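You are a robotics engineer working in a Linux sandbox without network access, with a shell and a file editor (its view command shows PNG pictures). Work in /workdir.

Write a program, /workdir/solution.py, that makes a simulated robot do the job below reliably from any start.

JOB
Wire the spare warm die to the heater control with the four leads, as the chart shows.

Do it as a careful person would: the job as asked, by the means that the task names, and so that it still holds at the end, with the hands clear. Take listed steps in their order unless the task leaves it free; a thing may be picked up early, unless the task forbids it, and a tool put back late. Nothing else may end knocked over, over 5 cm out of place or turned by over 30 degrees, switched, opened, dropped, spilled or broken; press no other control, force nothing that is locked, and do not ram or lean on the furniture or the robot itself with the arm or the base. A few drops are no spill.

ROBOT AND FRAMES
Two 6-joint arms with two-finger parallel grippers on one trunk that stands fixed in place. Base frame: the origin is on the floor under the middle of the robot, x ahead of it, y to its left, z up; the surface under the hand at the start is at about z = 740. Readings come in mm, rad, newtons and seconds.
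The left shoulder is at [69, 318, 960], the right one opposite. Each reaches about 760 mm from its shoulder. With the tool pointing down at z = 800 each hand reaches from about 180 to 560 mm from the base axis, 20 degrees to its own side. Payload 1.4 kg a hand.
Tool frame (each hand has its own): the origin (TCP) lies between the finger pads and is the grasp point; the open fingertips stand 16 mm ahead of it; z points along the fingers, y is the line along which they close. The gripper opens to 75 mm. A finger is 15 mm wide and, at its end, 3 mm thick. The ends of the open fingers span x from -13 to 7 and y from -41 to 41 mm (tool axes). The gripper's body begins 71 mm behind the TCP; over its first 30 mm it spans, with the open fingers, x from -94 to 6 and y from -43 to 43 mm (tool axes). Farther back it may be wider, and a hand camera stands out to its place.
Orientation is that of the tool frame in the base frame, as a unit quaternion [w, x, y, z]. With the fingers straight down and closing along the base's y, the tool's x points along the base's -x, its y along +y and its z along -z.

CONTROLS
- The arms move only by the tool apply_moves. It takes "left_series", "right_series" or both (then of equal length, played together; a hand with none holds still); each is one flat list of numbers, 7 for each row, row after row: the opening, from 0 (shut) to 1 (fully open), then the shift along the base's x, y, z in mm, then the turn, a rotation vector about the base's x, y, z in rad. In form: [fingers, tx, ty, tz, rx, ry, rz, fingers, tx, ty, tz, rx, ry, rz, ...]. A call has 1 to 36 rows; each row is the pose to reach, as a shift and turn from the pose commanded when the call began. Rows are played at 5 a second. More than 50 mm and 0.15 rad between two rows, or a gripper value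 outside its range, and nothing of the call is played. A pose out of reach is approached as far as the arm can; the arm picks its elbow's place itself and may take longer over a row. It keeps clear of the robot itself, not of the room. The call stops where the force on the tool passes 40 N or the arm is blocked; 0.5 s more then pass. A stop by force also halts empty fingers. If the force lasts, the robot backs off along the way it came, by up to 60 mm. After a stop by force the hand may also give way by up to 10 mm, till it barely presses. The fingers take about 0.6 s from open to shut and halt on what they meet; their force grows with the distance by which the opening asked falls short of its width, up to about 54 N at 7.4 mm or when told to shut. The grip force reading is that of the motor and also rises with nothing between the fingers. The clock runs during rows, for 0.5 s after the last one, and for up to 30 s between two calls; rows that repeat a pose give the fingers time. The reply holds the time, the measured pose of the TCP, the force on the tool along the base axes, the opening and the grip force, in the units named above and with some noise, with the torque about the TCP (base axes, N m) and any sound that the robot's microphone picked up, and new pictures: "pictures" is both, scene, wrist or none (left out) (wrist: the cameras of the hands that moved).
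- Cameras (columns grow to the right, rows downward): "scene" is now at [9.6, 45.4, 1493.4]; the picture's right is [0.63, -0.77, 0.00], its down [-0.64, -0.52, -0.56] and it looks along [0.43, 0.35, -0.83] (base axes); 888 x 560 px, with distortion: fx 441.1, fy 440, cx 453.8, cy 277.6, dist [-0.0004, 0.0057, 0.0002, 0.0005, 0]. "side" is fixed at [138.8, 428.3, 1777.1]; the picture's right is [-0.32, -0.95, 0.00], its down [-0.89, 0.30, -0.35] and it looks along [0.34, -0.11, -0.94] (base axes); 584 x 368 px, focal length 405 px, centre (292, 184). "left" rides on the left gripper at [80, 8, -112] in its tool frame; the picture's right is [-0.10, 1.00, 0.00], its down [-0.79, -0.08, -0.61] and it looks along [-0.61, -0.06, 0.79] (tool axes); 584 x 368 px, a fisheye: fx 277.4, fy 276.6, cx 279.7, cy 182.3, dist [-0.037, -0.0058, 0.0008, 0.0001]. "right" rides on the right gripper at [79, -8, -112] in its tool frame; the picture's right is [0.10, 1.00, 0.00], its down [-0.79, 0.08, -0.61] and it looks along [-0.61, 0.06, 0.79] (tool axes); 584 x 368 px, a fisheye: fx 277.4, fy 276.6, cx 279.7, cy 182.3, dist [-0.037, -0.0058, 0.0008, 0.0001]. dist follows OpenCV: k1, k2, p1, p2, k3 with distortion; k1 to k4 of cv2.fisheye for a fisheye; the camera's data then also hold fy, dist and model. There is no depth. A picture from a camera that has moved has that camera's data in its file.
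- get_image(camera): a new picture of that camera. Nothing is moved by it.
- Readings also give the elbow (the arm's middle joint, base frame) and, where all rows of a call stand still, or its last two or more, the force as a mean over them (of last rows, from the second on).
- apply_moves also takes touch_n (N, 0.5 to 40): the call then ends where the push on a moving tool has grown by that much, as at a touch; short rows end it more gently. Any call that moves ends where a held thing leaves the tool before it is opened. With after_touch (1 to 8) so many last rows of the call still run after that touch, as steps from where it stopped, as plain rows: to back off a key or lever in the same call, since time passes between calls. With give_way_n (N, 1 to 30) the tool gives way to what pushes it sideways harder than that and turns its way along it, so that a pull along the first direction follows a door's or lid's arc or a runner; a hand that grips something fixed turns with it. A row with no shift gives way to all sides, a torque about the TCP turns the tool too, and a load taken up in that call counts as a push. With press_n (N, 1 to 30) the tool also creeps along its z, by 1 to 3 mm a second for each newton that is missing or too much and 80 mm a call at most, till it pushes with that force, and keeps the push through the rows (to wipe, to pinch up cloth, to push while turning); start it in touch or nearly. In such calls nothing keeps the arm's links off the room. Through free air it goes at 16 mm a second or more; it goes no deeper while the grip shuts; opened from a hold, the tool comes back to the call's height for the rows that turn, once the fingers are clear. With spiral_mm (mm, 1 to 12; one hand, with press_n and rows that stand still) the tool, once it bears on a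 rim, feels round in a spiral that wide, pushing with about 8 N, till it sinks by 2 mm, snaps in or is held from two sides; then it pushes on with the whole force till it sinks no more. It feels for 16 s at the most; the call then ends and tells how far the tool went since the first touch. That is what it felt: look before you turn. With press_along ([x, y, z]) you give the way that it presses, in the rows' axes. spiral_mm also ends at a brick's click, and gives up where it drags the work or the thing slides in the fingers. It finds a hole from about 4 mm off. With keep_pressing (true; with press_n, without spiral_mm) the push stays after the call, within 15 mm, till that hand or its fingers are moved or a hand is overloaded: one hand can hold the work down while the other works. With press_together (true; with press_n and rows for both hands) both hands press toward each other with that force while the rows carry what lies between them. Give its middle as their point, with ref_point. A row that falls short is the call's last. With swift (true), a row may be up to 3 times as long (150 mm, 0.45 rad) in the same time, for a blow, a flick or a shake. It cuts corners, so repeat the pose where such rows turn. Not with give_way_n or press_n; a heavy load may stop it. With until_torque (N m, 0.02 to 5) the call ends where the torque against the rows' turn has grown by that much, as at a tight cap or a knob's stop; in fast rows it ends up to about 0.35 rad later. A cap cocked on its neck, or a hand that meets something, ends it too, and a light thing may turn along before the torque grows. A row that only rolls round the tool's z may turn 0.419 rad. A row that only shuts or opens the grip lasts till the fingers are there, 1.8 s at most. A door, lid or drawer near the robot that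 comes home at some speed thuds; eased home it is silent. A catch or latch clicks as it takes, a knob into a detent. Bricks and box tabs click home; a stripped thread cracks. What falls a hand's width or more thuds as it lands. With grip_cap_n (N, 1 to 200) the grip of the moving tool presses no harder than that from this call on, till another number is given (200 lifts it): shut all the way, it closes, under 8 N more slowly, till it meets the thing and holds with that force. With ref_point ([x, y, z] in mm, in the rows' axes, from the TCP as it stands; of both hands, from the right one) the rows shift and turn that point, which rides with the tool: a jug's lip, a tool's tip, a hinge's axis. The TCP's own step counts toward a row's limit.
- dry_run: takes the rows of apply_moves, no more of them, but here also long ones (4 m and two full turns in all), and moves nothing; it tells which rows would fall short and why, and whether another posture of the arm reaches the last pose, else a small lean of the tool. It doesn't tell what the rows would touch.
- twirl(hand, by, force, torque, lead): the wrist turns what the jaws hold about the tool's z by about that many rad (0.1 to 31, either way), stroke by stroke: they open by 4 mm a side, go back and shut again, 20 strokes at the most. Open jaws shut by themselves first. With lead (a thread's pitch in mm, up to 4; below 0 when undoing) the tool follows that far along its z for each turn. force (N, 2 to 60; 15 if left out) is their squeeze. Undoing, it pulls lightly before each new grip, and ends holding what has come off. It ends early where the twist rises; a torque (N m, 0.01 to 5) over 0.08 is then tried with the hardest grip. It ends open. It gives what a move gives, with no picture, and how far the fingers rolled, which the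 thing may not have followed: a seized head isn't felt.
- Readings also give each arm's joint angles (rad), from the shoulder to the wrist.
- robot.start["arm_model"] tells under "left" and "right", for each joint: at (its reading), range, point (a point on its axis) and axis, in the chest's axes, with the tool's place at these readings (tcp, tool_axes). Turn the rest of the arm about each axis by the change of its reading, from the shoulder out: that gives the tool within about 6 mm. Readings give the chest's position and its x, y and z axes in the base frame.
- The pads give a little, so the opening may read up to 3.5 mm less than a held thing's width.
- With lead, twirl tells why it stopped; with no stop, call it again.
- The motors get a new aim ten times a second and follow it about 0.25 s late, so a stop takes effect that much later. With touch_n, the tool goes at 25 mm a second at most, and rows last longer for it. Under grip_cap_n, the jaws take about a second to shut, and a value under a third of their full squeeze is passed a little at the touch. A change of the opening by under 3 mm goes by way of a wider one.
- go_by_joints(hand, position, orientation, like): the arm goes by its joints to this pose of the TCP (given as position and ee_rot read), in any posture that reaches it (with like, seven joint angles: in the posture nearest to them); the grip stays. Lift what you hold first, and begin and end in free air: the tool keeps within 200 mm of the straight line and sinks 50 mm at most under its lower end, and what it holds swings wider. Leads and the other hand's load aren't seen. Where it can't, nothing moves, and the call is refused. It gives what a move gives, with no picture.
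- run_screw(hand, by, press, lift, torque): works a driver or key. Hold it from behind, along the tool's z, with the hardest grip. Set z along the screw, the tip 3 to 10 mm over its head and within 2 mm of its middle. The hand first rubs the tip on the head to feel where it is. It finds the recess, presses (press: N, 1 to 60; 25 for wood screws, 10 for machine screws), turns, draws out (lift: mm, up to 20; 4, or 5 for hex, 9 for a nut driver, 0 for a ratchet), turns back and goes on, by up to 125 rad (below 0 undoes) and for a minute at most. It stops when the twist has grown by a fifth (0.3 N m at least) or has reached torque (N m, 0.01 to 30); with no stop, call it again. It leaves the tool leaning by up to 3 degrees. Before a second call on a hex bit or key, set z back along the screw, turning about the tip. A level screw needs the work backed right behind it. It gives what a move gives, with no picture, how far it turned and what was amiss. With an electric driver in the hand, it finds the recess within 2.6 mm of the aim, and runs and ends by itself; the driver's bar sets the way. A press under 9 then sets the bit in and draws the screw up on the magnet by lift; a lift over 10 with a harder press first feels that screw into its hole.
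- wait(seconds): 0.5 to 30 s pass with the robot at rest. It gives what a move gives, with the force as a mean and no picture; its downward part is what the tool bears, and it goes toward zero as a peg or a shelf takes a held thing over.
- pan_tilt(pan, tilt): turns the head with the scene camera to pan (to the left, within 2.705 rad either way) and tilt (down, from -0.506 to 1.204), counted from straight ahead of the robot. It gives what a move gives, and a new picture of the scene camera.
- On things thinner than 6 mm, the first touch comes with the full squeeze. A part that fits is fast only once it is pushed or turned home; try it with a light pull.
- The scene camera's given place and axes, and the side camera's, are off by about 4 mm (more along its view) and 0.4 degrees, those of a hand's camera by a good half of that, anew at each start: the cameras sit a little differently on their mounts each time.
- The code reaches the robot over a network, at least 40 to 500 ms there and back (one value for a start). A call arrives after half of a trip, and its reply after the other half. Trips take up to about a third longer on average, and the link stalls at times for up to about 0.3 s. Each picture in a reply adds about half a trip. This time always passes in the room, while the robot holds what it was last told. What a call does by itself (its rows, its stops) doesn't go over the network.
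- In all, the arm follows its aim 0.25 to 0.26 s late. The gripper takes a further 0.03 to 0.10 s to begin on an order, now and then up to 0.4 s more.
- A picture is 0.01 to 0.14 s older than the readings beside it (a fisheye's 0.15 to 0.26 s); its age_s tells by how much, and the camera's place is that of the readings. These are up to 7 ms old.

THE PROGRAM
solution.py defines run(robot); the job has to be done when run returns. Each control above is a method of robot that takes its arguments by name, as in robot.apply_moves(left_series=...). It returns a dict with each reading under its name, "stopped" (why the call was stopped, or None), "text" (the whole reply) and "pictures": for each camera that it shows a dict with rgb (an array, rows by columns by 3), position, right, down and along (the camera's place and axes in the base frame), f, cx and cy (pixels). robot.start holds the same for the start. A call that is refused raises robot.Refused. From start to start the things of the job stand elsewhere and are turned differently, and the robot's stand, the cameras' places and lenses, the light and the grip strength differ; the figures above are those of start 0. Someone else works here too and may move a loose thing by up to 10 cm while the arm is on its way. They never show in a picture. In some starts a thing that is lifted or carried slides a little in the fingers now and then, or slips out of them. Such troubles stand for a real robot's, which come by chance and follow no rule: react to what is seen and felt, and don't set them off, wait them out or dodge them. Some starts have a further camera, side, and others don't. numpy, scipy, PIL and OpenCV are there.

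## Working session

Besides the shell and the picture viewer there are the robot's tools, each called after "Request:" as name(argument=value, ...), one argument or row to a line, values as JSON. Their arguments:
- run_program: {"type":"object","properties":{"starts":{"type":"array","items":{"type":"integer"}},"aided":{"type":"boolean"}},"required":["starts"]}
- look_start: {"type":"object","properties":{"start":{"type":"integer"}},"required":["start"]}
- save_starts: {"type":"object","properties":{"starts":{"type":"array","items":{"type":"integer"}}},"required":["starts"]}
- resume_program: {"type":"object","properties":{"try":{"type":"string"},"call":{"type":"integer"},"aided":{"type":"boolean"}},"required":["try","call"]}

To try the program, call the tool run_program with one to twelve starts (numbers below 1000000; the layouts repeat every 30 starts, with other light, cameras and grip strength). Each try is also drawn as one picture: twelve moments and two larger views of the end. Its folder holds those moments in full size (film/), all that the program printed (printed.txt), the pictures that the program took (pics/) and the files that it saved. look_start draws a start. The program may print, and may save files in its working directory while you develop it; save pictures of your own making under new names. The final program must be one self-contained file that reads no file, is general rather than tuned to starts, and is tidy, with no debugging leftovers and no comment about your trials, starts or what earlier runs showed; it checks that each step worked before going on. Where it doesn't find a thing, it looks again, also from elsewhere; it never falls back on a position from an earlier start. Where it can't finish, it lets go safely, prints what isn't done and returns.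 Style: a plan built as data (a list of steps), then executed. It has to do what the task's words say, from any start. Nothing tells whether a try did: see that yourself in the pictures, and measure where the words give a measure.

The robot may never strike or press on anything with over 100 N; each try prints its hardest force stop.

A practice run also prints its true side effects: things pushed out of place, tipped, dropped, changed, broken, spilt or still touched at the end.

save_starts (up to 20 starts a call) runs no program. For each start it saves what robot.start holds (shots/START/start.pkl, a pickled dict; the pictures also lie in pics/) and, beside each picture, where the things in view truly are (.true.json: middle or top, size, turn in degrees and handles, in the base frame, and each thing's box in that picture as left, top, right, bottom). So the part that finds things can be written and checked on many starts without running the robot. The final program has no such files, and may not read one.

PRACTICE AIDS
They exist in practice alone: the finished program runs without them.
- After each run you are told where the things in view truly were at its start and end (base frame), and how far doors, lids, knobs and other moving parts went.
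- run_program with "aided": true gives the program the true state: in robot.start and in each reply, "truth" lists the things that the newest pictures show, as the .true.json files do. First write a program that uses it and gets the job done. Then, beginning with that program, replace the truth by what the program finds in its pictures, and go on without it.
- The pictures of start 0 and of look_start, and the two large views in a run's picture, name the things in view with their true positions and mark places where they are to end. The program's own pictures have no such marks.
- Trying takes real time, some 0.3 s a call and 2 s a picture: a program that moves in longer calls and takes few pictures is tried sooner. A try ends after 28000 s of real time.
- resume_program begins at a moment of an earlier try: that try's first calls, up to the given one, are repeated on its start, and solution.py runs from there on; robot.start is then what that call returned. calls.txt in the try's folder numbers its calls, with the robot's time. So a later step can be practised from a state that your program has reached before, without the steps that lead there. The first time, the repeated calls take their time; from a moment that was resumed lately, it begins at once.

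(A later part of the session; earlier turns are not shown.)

```bash
cd /workdir; cat src/e_kin.py src/f_arm.py src/c_plugs.py
```

```text
# ---------------------------------------------------------------- the arm's build

# Each link: the shift to its joint and that joint's axis. Then the shift to the TCP.
LINKS = [((0, 0, 0), Z), ((20, 0, 0), Y), ((0, 0, 264), Y), ((-60, 0, 245), Y), ((0, 0, 74), X), ((0, 0, 0), Z)]
TOOL_OFFSET = np.array([44.0, 0.0, 166.3])
HAND_MIDDLE = np.array([-35.0, 0.0, -100.0])
CAMERA_PLACE, CAMERA_AXIS = np.array([80.0, 0.0, -112.0]), np.array([-0.61, 0.0, 0.79])
FULL_OPENING = 75.0
JOINT_RANGES = np.array([(-2.55, 2.55), (-1.53, 2.05), (0.55, 3.05), (-1.53, 1.53), (-1.53, 1.53), (-2.05, 2.05)])
JOINT_STIFFNESS = np.array([80e3, 80e3, 80e3, 10e3, 10e3, 10e3])  # N mm per rad
JOINT_GIVE = np.array([0.75, 0.75, 0.9, 2.9, 2.9, 2.9]) * 1e-6  # rad per N mm that the readings do not show
HAND_WEIGHT = 20.0


def tool_pose(place, yaw, pitch, roll=0.0):
    """Fingers down, then leant to point along yaw by pitch, then rolled about that level direction."""
    return pose(place, about(Z, yaw) @ about(X, roll) @ about(Y, np.pi - pitch))


def chain(shoulder, joints):
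    """The frames of the six joints and of the tool."""
    frames = [pose(shoulder)]
    for (shift, axis), angle in zip(LINKS, joints.T):
        frames.append(frames[-1] @ pose(shift, about(axis, angle)))
    return frames[1:] + [frames[-1] @ pose(TOOL_OFFSET)]


def solve_joints(shoulder, tool):
    """The joint angles for a tool pose, with the elbow up; the arm is stretched if it falls short."""
    x, y, z = (carry(tool, -TOOL_OFFSET) - shoulder).T
    azimuth = np.arctan2(y, x)
    axes = about(Z, -azimuth) @ tool[..., :3, :3]
    lean = np.arctan2(axes[..., 0, 2], axes[..., 2, 2])
    out = np.hypot(x, y) - LINKS[1][0][0] - LINKS[4][0][2] * np.sin(lean)
    up = z - LINKS[4][0][2] * np.cos(lean)
    upper, (back, _, along) = LINKS[2][0][2], LINKS[3][0]
    fore = np.hypot(back, along)
    bend = np.arccos(np.clip((out * out + up * up - upper * upper - fore * fore) / (2 * upper * fore), -1, 1))
    lift = np.arctan2(out, up) - np.arctan2(fore * np.sin(bend), upper + fore * np.cos(bend))
    elbow = bend - np.arctan2(back, along)
    tilt, spin = -np.arcsin(np.clip(axes[..., 1, 2], -1, 1)), np.arctan2(axes[..., 1, 0], axes[..., 1, 1])
    return np.stack([azimuth, lift, elbow, wrap(lean - lift - elbow), tilt, spin], axis=-1)


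def joint_room(joints):
    return np.minimum(joints - JOINT_RANGES[:, 0], JOINT_RANGES[:, 1] - joints).min(axis=-1)


@functools.lru_cache(maxsize=None)
def hand_points(opening):
    """Points on the skin of fingers, gripper and hand camera, in the tool's frame."""
    points = []
    for z, front, thick in ((16, -4, 3), (4, -15, 7), (-8, -26, 11), (-20, -37, 15), (-33, -49, 20), (-47, -86, 25)):
        points += itertools.product(np.linspace(front, 6.5, 2 + int(-front / 30)), (-opening / 2 - thick, opening / 2 + thick), (z,))
    points += itertools.product(np.linspace(-94, 6, 4), (-43, 0, 43), (-71, -101))
    points += itertools.product((-84, -4), (-40, 40), (-140, -180, -220))
    points += itertools.product((70, 89, 108), (-23, 0, 23), (-103, -123, -143))
    return np.array(points, float)


# ---------------------------------------------------------------- moving

class Setback(Exception):
    """A step did not work out; the text says why."""


class Arm:
    """One arm, moved in true poses: the errors of its joints and camera mount are learnt from pictures."""

    # How far off they may be: the joints' zeros, the arm's foot, and the shift and turn of the camera's mount.
    ERROR_SPREAD = np.r_[np.array([1, 0.7, 0.7, 2.5, 2.5, 3]) * DEG, 20, 20, 8, [2.5] * 3, [0.3 * DEG] * 3]

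    def __init__(self, robot, side):
        self.robot, self.side = robot, side
        self.shoulder = np.array([60.0, 300.0 if side == "left" else -300.0, 960.0])
        self.errors, self.sightings = np.zeros(len(self.ERROR_SPREAD)), []
        self.take(robot.start)
        self.aim, self.opening, self.snapped = self.reading, min(self.width, FULL_OPENING), False

    def take(self, reply):
        w, *axis = reply[f"{self.side}_ee_rot"]
        self.reading = pose(reply[f"{self.side}_position"], Rotation.from_quat([*axis, w]).as_matrix())
        self.width = reply[f"{self.side}_grip_width"]

    def joints(self, tool):
        return solve_joints(self.shoulder, tool)

    def tool_at(self, joints):
        return chain(self.shoulder, joints)[-1]

    def swings(self, joints, point):
        """How a point of the tool moves as each joint turns."""
        *frames, tool = chain(self.shoulder, joints)
        axes = np.stack([frame[..., :3, :3] @ axis for frame, (_, axis) in zip(frames, LINKS)], axis=-2)
        return np.cross(axes, carry(tool, [point]) - np.stack([frame[..., :3, 3] for frame in frames], axis=-2))

    def joint_errors(self, joints, errors):
        return errors[:6] - JOINT_GIVE * HAND_WEIGHT * self.swings(joints, HAND_MIDDLE)[..., 2]

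    def corrected(self, reading, errors):
        joints = self.joints(reading)
        tool = self.tool_at(joints + self.joint_errors(joints, errors)) @ inverse(self.tool_at(joints)) @ reading
        return shifted(tool, errors[6:9])

    def learn(self, view, points, pixels):
        """Refit the errors to all landmarks seen so far."""
        self.sightings.append((view, points, pixels))
        readings, mounts = np.stack([(seen.reading, seen.mount) for seen, _, _ in self.sightings], axis=1)

        def misses(errors):
            cameras = self.corrected(readings, errors) @ mounts @ small_pose(errors[9:])
            return np.concatenate([(seen.project(known, camera) - found).ravel() for (seen, known, found), camera in zip(self.sightings, cameras)])

        for slack in (10, 1.5) if len(self.sightings) < 4 else (1.5,):
            self.errors = robust_fit(lambda errors: misses(errors) / slack, self.ERROR_SPREAD, self.errors)

    @property
    def tool(self):
        return self.corrected(self.reading, self.errors)

    def read_joints(self, tool):
        """The joints' readings at a true pose."""
        joints = self.joints(shifted(tool, -self.errors[6:9]))
        return joints - self.joint_errors(joints, self.errors)

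    def order(self, tool, force=(0, 0, 0), point=(0, 0, 0)):
        """The pose to command so that the soft arm gets to a true pose and pushes with force at a point of the tool."""
        joints = self.read_joints(tool)
        return self.tool_at(joints + self.swings(joints, point) @ force * (1 / JOINT_STIFFNESS + JOINT_GIVE))

    @property
    def loaded_tool(self):
        """The true pose while the arm pushes on something."""
        joints = self.joints(self.reading)
        give = JOINT_GIVE * JOINT_STIFFNESS * (joints - self.joints(self.aim))
        return self.corrected(self.tool_at(joints + give), self.errors)

    def play(self, orders, opening=None, step=35.0, hold=1, touching=False, look=False):
        """Go through commanded poses in short rows. Gives the last reply."""
        if opening is not None:
            self.opening = opening
        poses = [self.aim]
        for goal in orders:
            begin = poses[-1]
            shift, twist = difference(goal, begin)
            count = int(max(np.linalg.norm(shift) / step, np.linalg.norm(twist) / 0.11)) + 1
            poses += [pose(begin[:3, 3] + shift * k / count, turn(twist * k / count) @ begin[:3, :3]) for k in range(1, count + 1)]
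        poses = poses[1:] + poses[-1:] * (hold + look)
        while poses:
            batch, poses = poses[:20], poses[20:]
            options = {"pictures": "wrist"} if look and not poses else {}
            reply = self.robot.apply_moves(**self.series(batch), **options)
            self.take(reply)
            self.snapped |= "snap" in reply["text"]
            self.aim = batch[-1]
            if reply["stopped"] or "out of reach" in reply["text"] and not touching and np.linalg.norm(difference(self.aim, self.reading)[0]) > 8:
                self.aim = self.reading
                return reply
        if not touching:
            shift, twist = difference(self.reading, self.aim)
            self.aim = pose(self.aim[:3, 3] + 0.7 * shift, turn(0.7 * twist) @ self.aim[:3, :3])
        return reply

    def series(self, orders):
        """Commanded poses as the robot takes them."""
        rows = [np.zeros(7)]
        for goal in orders:
            shift, twist = difference(goal, self.aim)
            if twist @ rows[-1][4:] < -1:
                twist *= 1 - 2 * np.pi / np.linalg.norm(twist)
            rows.append(np.r_[self.opening / FULL_OPENING, shift, twist])
        return {f"{self.side}_series": np.ravel(rows[1:]).tolist()}

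    def can_follow(self, route):
        """Whether the robot's own body lets the hand go through these true poses."""
        orders = self.order(np.r_[route[:-2:len(route) // 20 + 1], route[-2:]])
        return "short" not in self.robot.dry_run(**self.series(orders))["text"]

    def view(self, reply=None):
        """What the hand's camera sees, from its true pose."""
        pictures = reply["pictures"] if reply and self.side in reply["pictures"] else self.robot.get_image(camera=self.side)["pictures"]
        view = View(pictures[self.side])
        view.reading, view.mount = self.reading, inverse(self.reading) @ view.pose
        view.pose = self.tool @ view.mount @ small_pose(self.errors[9:])
        return view

    def sweep(self, begin, end):
        """Poses from about begin to about end, with all joints turning evenly and within their ranges."""
        first, last = (np.clip(self.read_joints(tool), *(JOINT_RANGES + (0.06, -0.06)).T) for tool in (begin, end))
        count = int(np.abs(last - first).max() / 0.1) + 2
        return self.corrected(self.tool_at(np.linspace(first, last, count)), self.errors)


# ---------------------------------------------------------------- plugs

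CORNERS = np.array(list(itertools.product((-1, 1), repeat=3))) * (BODY - ROUNDING)


def outline_edges(view, tint, plug, reach):
    """Points round the plug's outline: place in the plug, outward normal, pixel of the colour's edge."""
    corners = view.project(carry(plug, CORNERS))
    scale = view.focal[0] / np.linalg.norm(plug[:3, 3] - view.pose[:3, 3])
    hull = cv2.convexHull(corners.astype(np.float32), returnPoints=False).ravel()
    boot = view.project(carry(plug, np.outer(-BODY[0] - np.linspace(0, BOOT + 12, 12), X)))
    steps = np.arange(-reach - 2.5, reach + 2.51, 0.5)
    found = []
    for a, b in zip(hull, np.roll(hull, -1)):
        side = corners[b] - corners[a]
        length = np.linalg.norm(side)
        normal = np.array([side[1], -side[0]]) / max(length, 1e-6)
        normal *= np.sign(normal @ (corners[a] - corners.mean(axis=0)))
        count = int(length / 2)
        for share in (np.arange(count) + 0.5) / max(count, 1):
            rim = corners[a] + share * side + normal * ROUNDING * scale
            if np.linalg.norm(boot - rim, axis=1).min() < 4.2 * scale:
                continue
            line = sample(tint, (rim + steps[:, None] * normal)[None])[0]
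            inside, outside = line[:-10], line[10:]
            fall = (line[3:-7] - line[7:-3]) * (outside < 0.5 * inside) * (inside > 8)
            best = np.argmax(fall * np.exp(-0.5 * (steps[5:-5] / reach) ** 2))
            if fall[best] > 3:
                slope = np.maximum(-np.diff(line[best + 1:best + 10]), 0) ** 2
                edge = slope @ (steps[best + 1:best + 9] + 0.25) / slope.sum()
                found.append((CORNERS[a] + share * (CORNERS[b] - CORNERS[a]), normal, rim + edge * normal))
            else:
                found.append(None)
    seen = [item for item in found if item]
    return [np.array(column) for column in zip(*seen)], len(found)


def fit_plug(view, colour, guess, spread, reaches=(5, 3, 2, 1.5)):
    """The plug's pose fitted to its outline, and the share of the outline that agrees.

    spread tells how far guess may be off: along and about the plug's own axes.
    """
    tint, step, share = view.tint(colour), np.zeros(6), 0.0
    for reach in reaches:
        edges, total = outline_edges(view, tint, guess @ small_pose(step), reach)
        if not edges or len(edges[0]) < 6:
            return guess, 0.0
        places, normals, pixels = edges

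        def misses(change):
            points = carry(guess @ small_pose(change), places)
            rounding = ROUNDING * view.focal[0] / np.linalg.norm(points - view.pose[:3, 3], axis=1)
            return ((pixels - view.project(points)) * normals).sum(axis=1) - rounding

        step = robust_fit(lambda change: misses(change) / (0.35 * reach), spread, step)
        share = (np.abs(misses(step)) < 1.0).sum() / total
    return guess @ small_pose(step), share


# Points round a plug, seen from above, with their outward normals.
RIM = np.array([(x, y * 7, 0, 0, y, 0) for x in (-10, -5, 0, 5, 10) for y in (-1, 1)]
               + [(x * 14, y, 0, x, 0, 0) for x in (-1, 1) for y in (-4.5, -3.5, 3.5, 4.5)], float)
STUBS = np.array([[(-26 - run * np.cos(bend), run * np.sin(bend), -1 - run / 8) for run in (5, 10, 15, 20)]
                  for bend in np.linspace(-0.6, 0.6, 7)])


def search_plug(view, colour, centre, reach, yaws):
    """The best fitting pose of a level plug near centre, and its score (good from 0.7)."""
    paint = view.paint(colour)

    def best_of(centre, offsets, yaws):
        places = centre + np.array([(x, y, 0) for x in offsets for y in offsets])
        best = -np.inf, None
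        for yaw in yaws:
            def painted(points):
                return sample(paint, view.project(places[:, None] + points.reshape(-1, 3) @ about(Z, yaw).T))

            sight = about(Z, -yaw) @ (centre - view.pose[:3, 3])
            upward = np.outer(np.sign(RIM[:, 3:] @ sight), Z)
            inside = painted(RIM[:, :3] - 2.5 * RIM[:, 3:] + 4.5 * upward)
            outside = painted(RIM[:, :3] + 2.5 * RIM[:, 3:] + 8.5 * upward)
            behind, ahead = (painted(STUBS * (way, 1, 1)).reshape(len(places), len(STUBS), -1).mean(axis=2).max(axis=1) for way in (1, -1))
            scores = (inside - outside).mean(axis=1) + 0.3 * (behind - ahead)
            if scores.max() > best[0]:
                best = scores.max(), flat_pose(*places[scores.argmax()], yaw)
        return best

    _, plug = best_of(centre, np.arange(-reach, reach + 1, 2.5), yaws)
    score, plug = best_of(plug[:3, 3], np.arange(-3, 3.1, 1), yaw_of(plug) + np.arange(-12, 13, 3) * DEG)
    return plug, score
```

```bash
cd /workdir; cat dev/harness.py dev/tools.py dev/mk.sh dev/ed.py; cat dev/sum.py; cat dev/replan.py; ls runs | tail -12
```

```text
# ================= dev harness
import pickle as _pickle, time as _time, traceback as _tb
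np.set_printoptions(precision=1, suppress=True, linewidth=170, legacy='1.25')
_DBG = None
def debug(*a):
    if _DBG: _print(f'[{SPY.n}]', *a, file=_DBG, flush=True)
_print = print
def print(*a):
    debug('PRINT', *a); _LAST[:] = a
    if LOUD: _print(*a)
_LAST = []; LOUD = globals().get('LOUD', False); CAP = globals().get('CAP', 700)
class _Cap(BaseException): pass
def restore(robot, run, upto):
    f = open(f'/workdir/runs/{run}/log.pkl', 'rb'); st = None
    while True:
        try: n, t, d = _pickle.load(f)
        except EOFError: break
        if n > upto: break
        if t == 'survey': st = d
    job = Job(robot); job.rig, errors, seated, failures, job.wiring = st
    job.arm = job.arms[0]; job.arm.errors = errors; job.plan = Planner(job.arm, job.rig, job.wiring); job.plan.seated = seated; job.plan.tried = failures
    job.plan.approaches = {k: job.plan.best_approach(c, k) for c in job.wiring for k in job.wiring[c]}
    return job
def true_plug(colour, near):
    t = [t for t in SPY.truth or [] if t['name'] == colour + ' plug']
    if not t: return ''
    t = min(t, key=lambda t: np.linalg.norm(np.array(t['centre']) - near)); return t['centre'], t['tilt']
def _local(job, T): return np.r_[carry(inverse(job.rig), T[:3, 3])[:2], wrap(yaw_of(T) - yaw_of(job.rig)) / DEG].round()
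def describe(job, grip, goal):
    style = 'style', round(grip.hold[0] / DEG), round(grip.roll / DEG), round(grip.yaw / DEG)
    if goal in SOCKETS: debug('  PLUG', grip.colour, _local(job, grip.target), '->', goal, *style, grip.info)
    else: debug('  MOVEPLUG' if grip.on_plug else '  CABLE', grip.colour, _local(job, grip.target), '->', _local(job, goal.target), 'expect', *[_local(job, lying(*e, 0)) for e in goal.expected], *style, grip.info, 'plugs', [_local(job, p) for p in job.plan.leads[grip.colour].plugs])
class _Spy:
    def __init__(s, robot):
        s._r = robot; s.start = robot.start; s.Refused = robot.Refused; s.n = 0; s.truth = robot.start.get('truth'); s.t = 0
        s.f = open('log.pkl', 'wb'); s.note('start', robot.start)
    def note(s, tag, data):
        _pickle.dump((s.n, tag, data), s.f); s.f.flush()
    def __getattr__(s, name):
        def call(**kw):
            if s.n > CAP: raise _Cap()
            r = getattr(s._r, name)(**kw); s.n += 1; s.t = r.get('time_s', s.t)
            if r.get('truth'): s.truth = r['truth']
            s.note(name, (kw, r))
            if r.get('stopped'): debug('   !! stopped', r['stopped'])
            for line in r['text'].split('\n'):
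                if name != 'dry_run' and ('heard' in line or 'short' in line or 'left the' in line): debug('   ..', line[:200])
            return r
        return call
_run = run
def run(robot):
    global SPY, _DBG
    SPY = _Spy(robot); _DBG = open('debug.txt', 'w')
    try: _run(SPY)
    except _Cap: _LAST[:] = ['CAPPED']
    except Exception: debug(_tb.format_exc()); raise
    finally: _print(*_LAST * (not LOUD), 'calls', SPY.n, 'cpu %.0f' % _time.process_time())
import glob, json, pickle, sys, os
import numpy as np, cv2
np.set_printoptions(precision=2, suppress=True, linewidth=170)
def lib(*parts):
    fs=sorted(glob.glob('/workdir/src/*.py'))
    if parts: fs=[f for f in fs if os.path.basename(f)[0] in parts]
    src=''.join(open(f).read() for f in fs+['/workdir/dev/harness.py']); open('/workdir/tmp/sol_lib.py','w').write(src)
    sys.path.insert(0,'/workdir/tmp'); import sol_lib; return sol_lib
def start(s): return pickle.load(open(f'/workdir/shots/{s}/start.pkl','rb'))
def truth_of(s):
    th={}
    for f in glob.glob(f'/workdir/shots/{s}/pics/*.true.json'):
        for t in json.load(open(f))['things']: th[(t['name'],tuple(t['centre']))]=t
    return list(th.values())
def true_plugs(S,things):
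    """colour -> list of body poses (flat), from the truth"""
    out={}
    for c in S.PIN:
        lead=[t for t in things if t['name']==c+' lead']; out[c]=[]
        for t in things:
            if t['name']==c+' plug' and lead:
                p=np.array(t['centre']); e=np.array(lead[0]['corners']); e=e[np.argmin(np.linalg.norm(e-p,axis=1))]
                d=p-e; d[2]=0; d/=np.linalg.norm(d)+1e-9; p=p+d*(1 if S.PIN[c]==10 else -9)
                out[c].append(S.flat_pose(*p,np.arctan2(d[1],d[0])))
    return out
def draw_plug(S,im,view,plug,colour,k=1,off=(0,0),c=(0,255,255)):
    import itertools
    P=S.carry(plug,np.array(list(itertools.product((-1,1),repeat=3)))*S.BODY); uv=(view.project(P)-off+.5)*k-.5
    for i in range(8):
        for b in (1,2,4):
            if i&b==0: cv2.line(im,tuple((uv[i]*16).astype(int)),tuple((uv[i|b]*16).astype(int)),c,1,cv2.LINE_AA,4)
    uv=(view.project(S.carry(plug,[[14,0,0],[14+S.PIN[colour],0,0],[-14,0,0],[-26,0,0]]))-off+.5)*k-.5
    for a in (0,2): cv2.line(im,tuple((uv[a]*16).astype(int)),tuple((uv[a+1]*16).astype(int)),(255,0,255),1,cv2.LINE_AA,4)
def crop_plug(S,view,plug,colour,r=40,k=4,more=()):
    u,v=view.project(plug[:3,3]).round().astype(int)
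    im=cv2.getRectSubPix(view.rgb,(2*r+1,2*r+1),(float(u),float(v)))[:,:,::-1]; im=cv2.resize(im,None,fx=k,fy=k,interpolation=cv2.INTER_CUBIC)
    draw_plug(S,im,view,plug,colour,k,(u-r,v-r))
    for m in more: draw_plug(S,im,view,m,colour,k,(u-r,v-r),(255,255,255))
    return im[::-1,::-1].copy() if view.fisheye else im
def sheet(ims,cols,name='/workdir/tmp/a.png'):
    ims=list(ims)
    while len(ims)%cols: ims.append(ims[0]*0)
    cv2.imwrite(name,np.vstack([np.hstack(ims[i:i+cols]) for i in range(0,len(ims),cols)]))
def label(im,t,y=14): cv2.putText(im,t,(3,y),0,.45,(0,255,255),1,cv2.LINE_AA); return im
def entries(run):
    f=open(glob.glob(f'/workdir/runs/{run}/log.pkl')[0],'rb')
    while True:
        try: yield pickle.load(f)
        except EOFError: return
class Fake:
    def __init__(s,start): s.start=start
def plan_map(S,view,plan,moves=(),k=0.8,half=(470,215),cx=-105):
    """top-down picture in the rig's frame with what was found, and moves"""
    im,_=S.bench_map(view,view.rgb,4,S.carry(plan.rig,(cx,0,0)),half,k,S.yaw_of(plan.rig)); im=im[:,:,::-1].copy()
    def px(z):
        l=(z-S.spot(plan.rig[:3,3]))*np.exp(-1j*S.yaw_of(plan.rig)); return int((half[0]-l.imag)*k),int((half[1]-l.real+cx)*k)
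    C={'red':(0,0,255),'orange':(0,160,255),'green':(0,200,0),'blue':(255,80,0)}
    for c,L in plan.leads.items():
        for z in L.spots: cv2.circle(im,px(z),1,(0,0,0),-1)
        for p in L.plugs: cv2.arrowedLine(im,px(S.spot(p[:3,3])),px(S.spot(S.carry(p,(35,0,0)))),(255,255,255),1,cv2.LINE_AA,tipLength=.3)
    for g,t in moves:
        z=S.spot(g.target[:3,3]); cv2.circle(im,px(z),8,C[g.colour],2)
        if not isinstance(t,str):
            cv2.line(im,px(z),px(z-30*np.exp(1j*S.yaw_of(g.target))),(0,0,0),2); w=S.spot(t.target[:3,3])
            cv2.arrowedLine(im,px(z),px(w),C[g.colour],1,cv2.LINE_AA,tipLength=.05); cv2.line(im,px(w),px(w-30*np.exp(1j*S.yaw_of(t.target))),(0,0,0),2)
            e,h=t.expected; cv2.arrowedLine(im,px(e),px(e+35*np.exp(1j*h)),C[g.colour],3,cv2.LINE_AA,tipLength=.3)
    return im
WIRING={'red':('H1','C'),'orange':('H2','A'),'green':('T1','D'),'blue':('T2','B')}
def state(S,run,upto):
    """planner and arm as they were after call upto; and the log entries by call"""
    log={}
    for n,t,d in entries(run):
        if n>upto+12: break
        if t=='start': arm=S.Arm(Fake(d),'left')
        elif t=='survey':
            if n<=upto: sv=d
        else:
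            log[n]=(t,)+d
            if n<=upto and 'left_position' in d[1] and t!='dry_run': arm.take(d[1]); arm.aim=arm.reading
    arm.errors=sv[1]; p=S.Planner(arm,sv[0],WIRING); p.seated=sv[2]
    return p,arm,log
#!/bin/bash
# mk.sh [experiment.py]: build solution.py with the dev harness
cd /workdir; cat src/*.py $1 dev/harness.py > solution.py; python3 -m py_compile solution.py && echo built
def sub(p,a,b):
    p='/workdir/src/'+p; s=open(p).read(); assert s.count(a)==1,(p,s.count(a),a); open(p,'w').write(s.replace(a,b))
def between(p,a,b,new):
    p='/workdir/src/'+p; s=open(p).read(); i=s.index(a); j=s.index(b,i); open(p,'w').write(s[:i]+new+s[j:])
"""sum.py run...: short digest of debug.txt"""
import sys,re,glob
for pat in sys.argv[1:]:
  for d in sorted(glob.glob(f'/workdir/runs/{pat}*')):
    L=open(d+'/debug.txt').read().split('\n'); out=[]; last=None
    for i,l in enumerate(L):
        m=re.match(r'\[(\d+)\]\s*(.*)',l)
        if not m: 
            if l.strip(): out.append(l[:120])
            continue
        n,t=m.groups(); s=None
        if t.startswith('PLUG'): s='P '+t.split()[1][0]+'>'+re.search(r'-> (\w+)',t).group(1)
        elif t.startswith('CABLE'): s='C '+t.split()[1][0]
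        elif t.startswith('MOVEPLUG'): s='M '+t.split()[1][0]
        elif 'heard' in t: s='*' if 'snap' in t else 'HEARD '+t[9:40]
        elif t.startswith('PRINT'): s='<<'+t[6:].replace('Setback: ','')+'>>'
        elif t.startswith('held') and not t.endswith('roll 0'): s='roll'+t.split()[-1]
        elif 'out of reach' in t: s='OOR'
        elif 'left the' in t: s='SLIP'
        elif t.startswith('route risk') and float(t.split()[-1])>10: s='risk%.0f'%float(t.split()[-1])
        elif t.startswith('NOFRONTS'): s=t
        elif t.startswith('route refused'): s='rr'
        elif 'stopped' in t and 'blocked' not in t: s='STOP '+t[10:70]
        elif t.startswith('refit') and float(t.split()[-1])>2.5: s='slid'+t.split()[-1]
        if s and s!=last: out.append(s if s in('*','rr') or s.startswith('roll') else f'{n}:{s}')
        if s: last=s
    print(d.split('/')[-1],' '.join(out)[:1800]); print()
"""replan.py run n:colour ...: what the present planner would do at logged surveys"""
import sys,time,re; sys.path.insert(0,'/workdir/dev')
from tools import *
S=lib(); DEG=S.DEG; ims=[]; k=.62; half=(400,235); cx=-85
C={'red':(0,0,255),'orange':(0,160,255),'green':(0,200,0),'blue':(255,80,0)}
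args=sys.argv[1:]; jobs=[]
for a in args:
    if ':' in a: jobs[-1][1].append((int(a.split(':')[0]),[c for c in C if c[0]==a.split(':')[1]][0]))
    else: jobs.append((a,[]))
for run,want in jobs:
    p=None
    for n,t,d in entries(run):
        if n>max(want)[0]: break
        if t=='start': st=d
        if t=='pan_tilt': view=S.View(d[1]['pictures']['scene'])
        if t=='survey' and any(n==w[0] for w in want):
            if p is None:
                arm=S.Arm(Fake(st),'left'); arm.errors=d[1]; p=S.Planner(arm,d[0],WIRING); p.approaches={s:p.best_approach(c,s) for c in WIRING for s in WIRING[c]}
            p.seated=d[2]; p.leads=S.find_leads(view,p.rig,{c:d[2]&set(WIRING[c]) for c in WIRING})
            for c in [w[1] for w in want if w[0]==n]:
                t0=time.time(); m=p.next_move(c)
                im,_=S.bench_map(view,view.rgb,4,S.carry(p.rig,(cx,0,0)),half,k,S.yaw_of(p.rig)); im=im[:,:,::-1].copy()
                def px(z): l=p.local(z); return int((half[0]-l.imag)*k),int((half[1]-l.real+cx)*k)
                def hand(g,col): z=S.spot(g.target[:3,3]); cv2.circle(im,px(z),6,col,2); cv2.line(im,px(z),px(z-35*np.exp(1j*(S.yaw_of(g.target)+g.yaw))),(0,0,0),2); return z
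                txt='none'
                if m:
                    g,to=m; z=hand(g,C[c]); txt=f"{'PLUG '+to if isinstance(to,str) else 'MOVE' if g.on_plug else 'CABLE'} p{g.hold[0]/DEG:.0f} r{g.roll/DEG:.0f} s{g.yaw/DEG:.0f} {g.info}"
                    if not isinstance(to,str):
                        w=hand(to,(255,255,255)); cv2.arrowedLine(im,px(z),px(w),(255,255,255),1,cv2.LINE_AA,tipLength=.05)
                        for e,h in to.expected: cv2.arrowedLine(im,px(e),px(e+40*np.exp(1j*h)),(255,0,255),2,cv2.LINE_AA,tipLength=.3)
                ims.append(label(im,f'{n} {c[0]} {txt} {time.time()-t0:.0f}s'))
sheet(ims,3)
018_start13
018_start2
019_start13
019_start15
019_start19
019_start2
020_start15
021_start15
021_start19
022_start19
023_start15
023_start19
```

```bash
cd /workdir; python3 dev/sum.py 023; python3 dev/maps.py 023_start15 0 700 4 2>&1 | tail -3
```

```text
023_start15 34:P g>D 34:risk10 * 64:P g>T1 * 98:P r>H1 103:STOP  stopped in row 4 (left hand): the force on the tool passed  roll35 104:<<the red plug does not sit well in the fingers>> 106:STOP  stopped in row 2 (left hand): the force on the tool passed  110:M r 125:<<Could not plug in the red lead: it is put off>> 125:P b>B 125:risk12 * 161:P b>T2 165:OOR 168:<<the blue lead is not properly in the fingers>> 174:C b 188:risk11 194:P b>T2 194:risk13 * 228:P o>A * 258:C o 258:risk12 276:C o 276:risk14 282:OOR 283:<<the arm did not get where it was sent>> 287:C o 287:risk13 295:OOR 296:<<the arm did not get where it was sent>> 300:C o 300:risk14 307:OOR 308:<<the arm did not get where it was sent>> 312:C o 312:risk14 320:OOR 321:<<the arm did not get where it was sent>> 325:C o 325:risk14 333:OOR 334:<<the arm did not get where it was sent>> 338:C o 338:risk11 345:OOR 346:<<the arm did not get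 where it was sent>> 350:<<Could not plug in the orange lead: it is put off>> 350:C r 350:risk14 368:C r 495:<<Could not plug in the red lead: it is put off>> 495:M o 502:OOR 503:<<the arm did not get where it was sent>> 507:M o 514:OOR 515:<<the arm did not get where it was sent>> 519:C o 519:risk13 538:risk10 543:P o>H2 546:<<there is no room for the hand at the orange lead>> 550:P o>H2 554:<<there is no room for the hand at the orange lead>> 558:C o 558:risk13 580:P o>H2 583:<<there is no room for the hand at the orange lead>> 585:OOR 586:<<the arm did not get where it was sent>> 589:<<Could not plug in the orange lead: it is put off>> 589:P r>C 589:risk13 * 625:P r>H1 roll35 632:<<the red plug does not sit well in the fingers>> 639:C r 656:P r>H1 656:risk12 663:<<the red lead is not properly in the fingers>> 666:risk11 670:P r>H1 670:risk12 672:OOR 673:<<the arm did not get where it was sent

023_start19 33:P b>T2 44:slid2.7 * 121:C b 133:OOR 135:risk14 143:OOR 144:<<the arm did not get where it was sent>> 148:C b 148:risk12 164:P b>B 164:risk13 * 198:P g>T1 204:STOP  stopped in row 4 (left hand): the force on the tool passed  205:<<the green plug does not sit well in the fingers>> 207:STOP  stopped in row 1 (left hand): the force on the tool passed  208:OOR 212:P g>D 218:<<there is no room for the hand at the green lead>> 218:risk114 220:STOP  stopped in row 9 (left hand): the force on the tool passed  220:<<the arm did not get where it was sent>> 220:risk100 225:C g 243:P g>T1 * 281:C g 293:risk12 297:P g>D 297:risk13 roll-15 * 329:M r 329:risk10 348:P r>H1 * 375:C r 375:risk10 387:risk96 392:P r>C 392:risk13 roll-5 * 421:P o>A 421:risk14 * 454:C o 454:risk12 469:SLIP 469:<<the arm did not get where it was sent>> 473:M o 481:OOR 482:<<the arm did not get where it was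 sent>> 486:C o 486:risk12 493:OOR 494:<<the arm did not get where it was sent>> 498:C o 498:risk13 505:OOR 506:<<the arm did not get where it was sent>> 510:C o 510:risk14 517:OOR 518:<<the arm did not get where it was sent>> 522:M o 530:OOR 531:<<the arm did not get where it was sent>> 535:<<Could not plug in the orange lead: it is put off>> 535:C o 535:risk13 542:OOR 543:<<the arm did not get where it was sent>> 547:C o 547:risk13 554:OOR 555:<<the arm did not get where it was sent>> 559:C o 559:risk14 566:OOR 567:<<the arm did not get where it was sent>> 571:C o 571:risk10 578:OOR 579:<<the arm did not get where it was sent>> 583:C o 583:risk10 590:OOR 591:<<the arm did not get where it was sent>> 594:C o 601:OOR 602:<<the arm did not get where it was sent>> 605:C o 605:risk11 612:OOR 613:<<the arm did not get where it was sent>> 617:C o 617:risk11 624:OOR 625:<<the arm did not get where it was sent>> 
```

View /workdir/tmp/a.png

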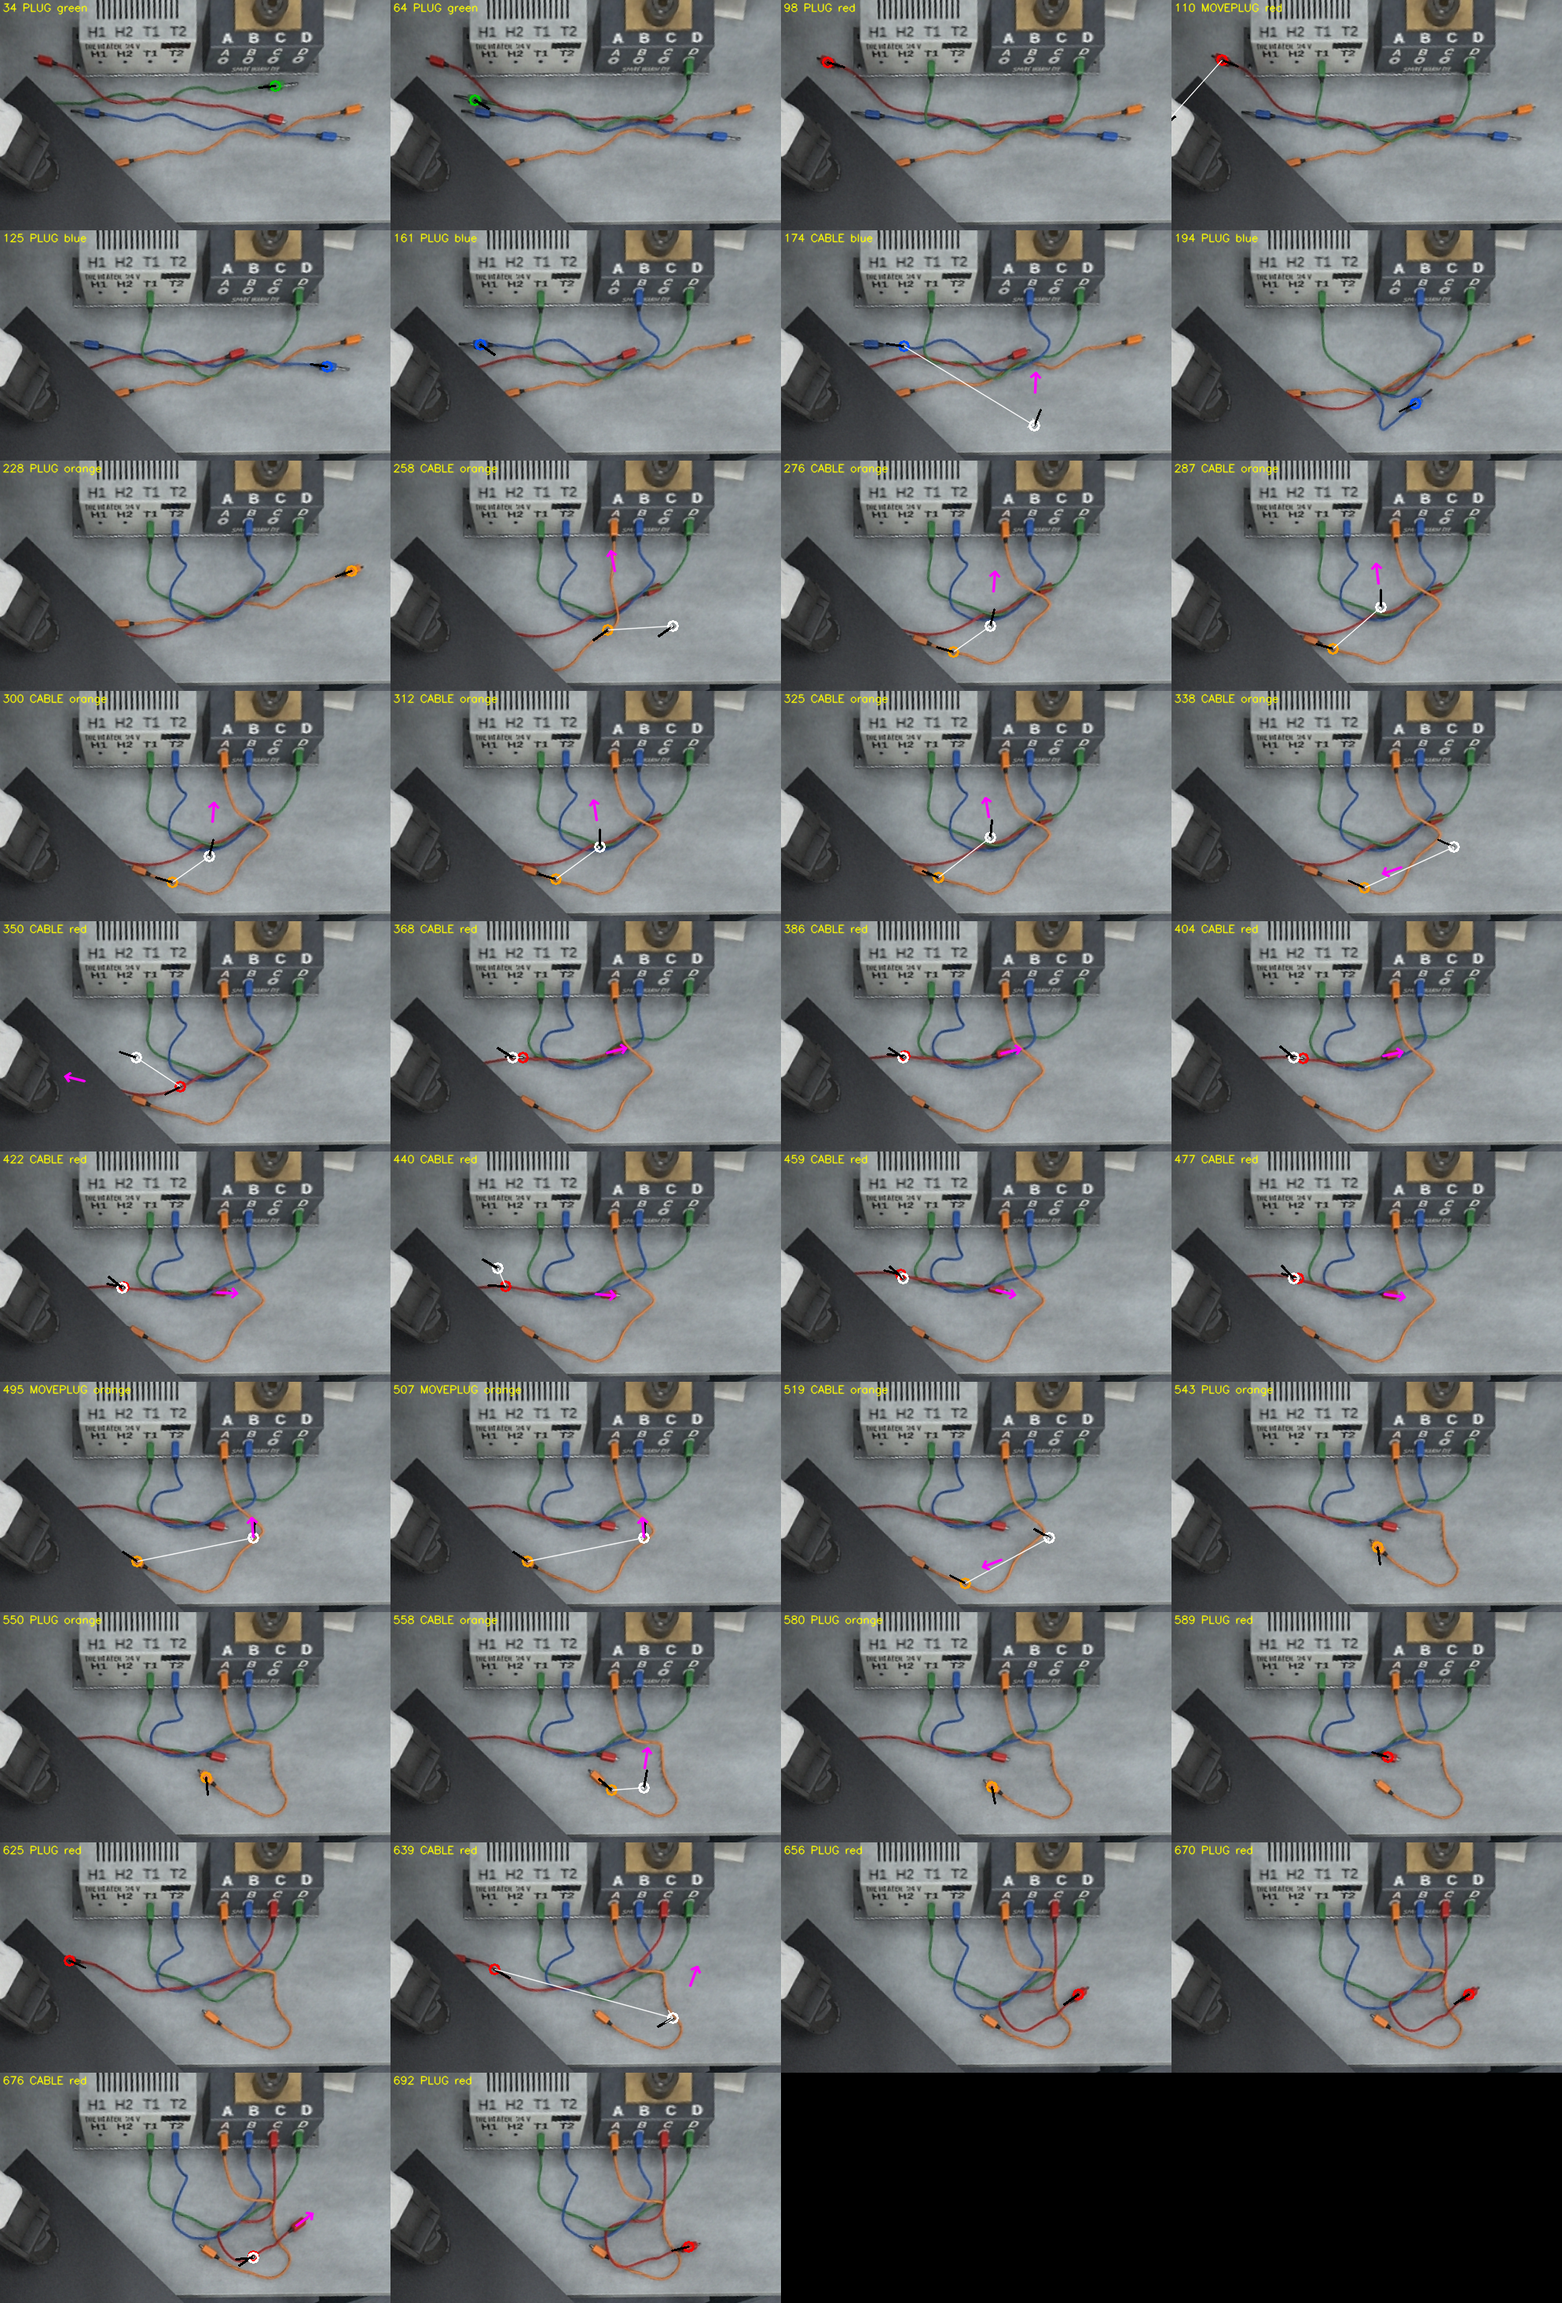

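```bash
cd /workdir; cat dev/maps.py; cat tmp/g1.py; dev/seg 023_start15 258 300 170
```

```text
"""maps.py run from to [cols]: top-down maps of the surveys with the moves that followed"""
import sys,re; sys.path.insert(0,'/workdir/dev')
from tools import *
S=lib(); DEG=S.DEG
run,lo,hi=sys.argv[1],int(sys.argv[2]),int(sys.argv[3]); cols=int(sys.argv[4]) if len(sys.argv)>4 else 3
lines={}
for l in open(f'/workdir/runs/{run}/debug.txt'):
    m=re.match(r'\[(\d+)\]\s+(PLUG|CABLE|MOVEPLUG) (\w+) (.*)',l)
    if m: lines[int(m.group(1))]=m.groups()[1:]
ims=[]; k=0.62 if cols>2 else .85; half=(400,235); cx=int(os.environ.get("CX",-85)); half=(400,235) if cx==-85 else (400,270)
C={'red':(0,0,255),'orange':(0,160,255),'green':(0,200,0),'blue':(255,80,0)}
for n,tag,d in entries(run):
    if n>hi: break
    if tag=='pan_tilt': view=S.View(d[1]['pictures']['scene'])
    if tag=='survey' and n>=lo and (n in lines or '-a' in sys.argv):
        rig=d[0]; im,_=S.bench_map(view,view.rgb,4,S.carry(rig,(cx,0,0)),half,k,S.yaw_of(rig)); im=im[:,:,::-1].copy()
        px=lambda x,y:(int((half[0]-y)*k),int((half[1]-x+cx)*k))
        t=str(n)
        if n in lines:
            kind,c,rest=lines[n]; A=[np.array(a.split(),float) for a in re.findall(r'\[([-\d. ]+)\]',rest)]; t+=' '+kind+' '+c
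            sk=int(re.search(r'style \S+ \S+ (\S+)',rest).group(1)) if 'style' in rest else 0
            def hand(a,col): cv2.circle(im,px(*a[:2]),6,col,2); cv2.line(im,px(*a[:2]),px(a[0]-35*np.cos((a[2]+sk)*DEG),a[1]-35*np.sin((a[2]+sk)*DEG)),(0,0,0),2)
            hand(A[0],C[c])
            if kind!='PLUG':
                hand(A[1],(255,255,255)); cv2.arrowedLine(im,px(*A[0][:2]),px(*A[1][:2]),(255,255,255),1,cv2.LINE_AA,tipLength=.05); e=A[2]
                cv2.arrowedLine(im,px(*e[:2]),px(e[0]+40*np.cos(e[2]*DEG),e[1]+40*np.sin(e[2]*DEG)),(255,0,255),2,cv2.LINE_AA,tipLength=.3)
        ims.append(label(im,t))
sheet(ims,cols)
import sys; sys.path.insert(0,'dev')
from tools import *
S=lib(); DEG=S.DEG; np.set_printoptions(precision=2,suppress=True,linewidth=170)
def dense(op):
    P=S.hand_points(op); from scipy.spatial import ConvexHull
    out=[]
    for sel in (P[(P[:,2]>-50)&(P[:,1]>0)],P[(P[:,2]>-50)&(P[:,1]<0)],P[(P[:,2]<-50)&(P[:,0]<10)],P[P[:,0]>50]):
        i,j=np.triu_indices(len(sel),1); out+= [sel[i]*s+sel[j]*(1-s) for s in np.linspace(0,1,9)]
    return np.vstack(out)
for run,ns in (('023_start19',(203,204,205,206,207)),('023_start15',(102,103,104,105,106,164,165,166,167,631)),('021_start15',(199,418,420))):
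    for n in ns:
        p,arm,log=state(S,run,n); r=log[n][2]; op=round(arm.width)
        D=dense(op); d=S.box_distance(S.carry(S.inverse(p.rig)@arm.tool,D),S.RIG_BOXES)
        B=S.box_distance(S.carry(arm.reading,S.hand_points(op)),S.ROBOT_BOXES)
        print(run,n,r['left_contact_force'],'w',arm.width,'rig %.0f dense %.0f'%(p.rig_clearance(arm.tool,S.hand_points(op)),d.min()),D[d.argmin()],'body %.0f read %.0f'%(p.body_clearance(arm.tool,S.hand_points(op)),B.min()),S.hand_points(op)[B.argmin()],arm.joints(arm.reading),'z %.1f'%arm.tool[2,3])
for n in (218,387):
    p,arm,log=state(S,'023_start19',n); print(arm.joints(arm.reading),arm.tool[:3,3])
    goal=S.Job.rest_pose(arm); pts=S.hand_points(25)
    for lift in (0,70,180):
        first,last=(S.shifted(e,S.Z*max(0,870+lift-e[2,3])) for e in (arm.tool,goal)); sw=arm.sweep(first,last)
        print(lift,arm.read_joints(first),sw[0,:3,3],p.rig_clearance(sw,pts).min(),p.body_clearance(sw,pts).min(),sw[:,2,3].min(),p.room(sw).min())
[258] survey {'red': (0, 31), 'orange': (1, 36), 'green': (0, 36), 'blue': (0, 42)}
[258]   CABLE orange [-198.  -46.  125.] -> [-190. -180.  125.] expect [-76. -60.  10.] style 15 0 180 (1.15, 3.14, [227]) plugs [array([ -32.,  -62., -167.])]
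[258] route risk 12.0
[261]      cable seen [-0.   0.8] -3
[262]      cable seen [-0.2 -0.8] -1
[264]      down [-1.1  0.   3.5]
[265]      shut 2.4
[267]    off [-6.2 36.8 -3.5]
[271] route risk 8.0
[274]    off [  9.1 -50.8  13. ]
[276] survey {'red': (0, 33), 'orange': (1, 58), 'green': (0, 36), 'blue': (0, 43)}
[276]   CABLE orange [-242.   46.   76.] -> [-190.  -30.  -14.] expect [-118.  -36.   -4.] style 0 -15 180 (1.45, 1.13, [73]) plugs [array([-219.,  114.,   73.])]
[276] route risk 13.9
[282]    .. left hand out of reach, approached as far as the arm can: row 14 (row 14: the arm would meet the robot's body; short by 14.0 mm and 0.07 rad)
[282]    off [-131.   246.3  135.3]
[283]    .. left hand out of reach, approached as far as the arm can: row 1 (row 1: the arm would meet the robot's body; short by 22.0 mm and 0.105 rad)
[283] PRINT Setback: the arm did not get where it was sent
[287] survey {'red': (0, 32), 'orange': (1, 57), 'green': (0, 37), 'blue': (0, 43)}
[287]   CABLE orange [-236.   68.   75.] -> [-150.  -30.   -0.] expect [-102.  -25.    6.] style 0 -23 180 (1.76, 1.01, [48]) plugs [array([-219.,  113.,   70.])]
[287] route risk 13.1
[295]    .. left hand out of reach, approached as far as the arm can: row 7 (row 7: the arm would meet the robot's body; short by 9.0 mm and 0.035 rad)
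[295]    off [-123.9  225.4  120.5]
[296]    .. left hand out of reach, approached as far as the arm can: row 1 (row 1: the arm would meet the robot's body; short by 22.0 mm and 0.105 rad)
[296] PRINT Setback: the arm did not get where it was sent
[300] survey {'red': (0, 34), 'orange': (1, 57), 'green': (0, 35), 'blue': (0, 44)}
[300]   CABLE orange [-242.   46.   76.] -> [-190.  -30.  -14.] expect [-119.  -37.   -4.] style 0 -15 180 (2.66, 1.14, [71]) plugs [array([-219.,  113.,   73.])]
[300] route risk 13.6
```

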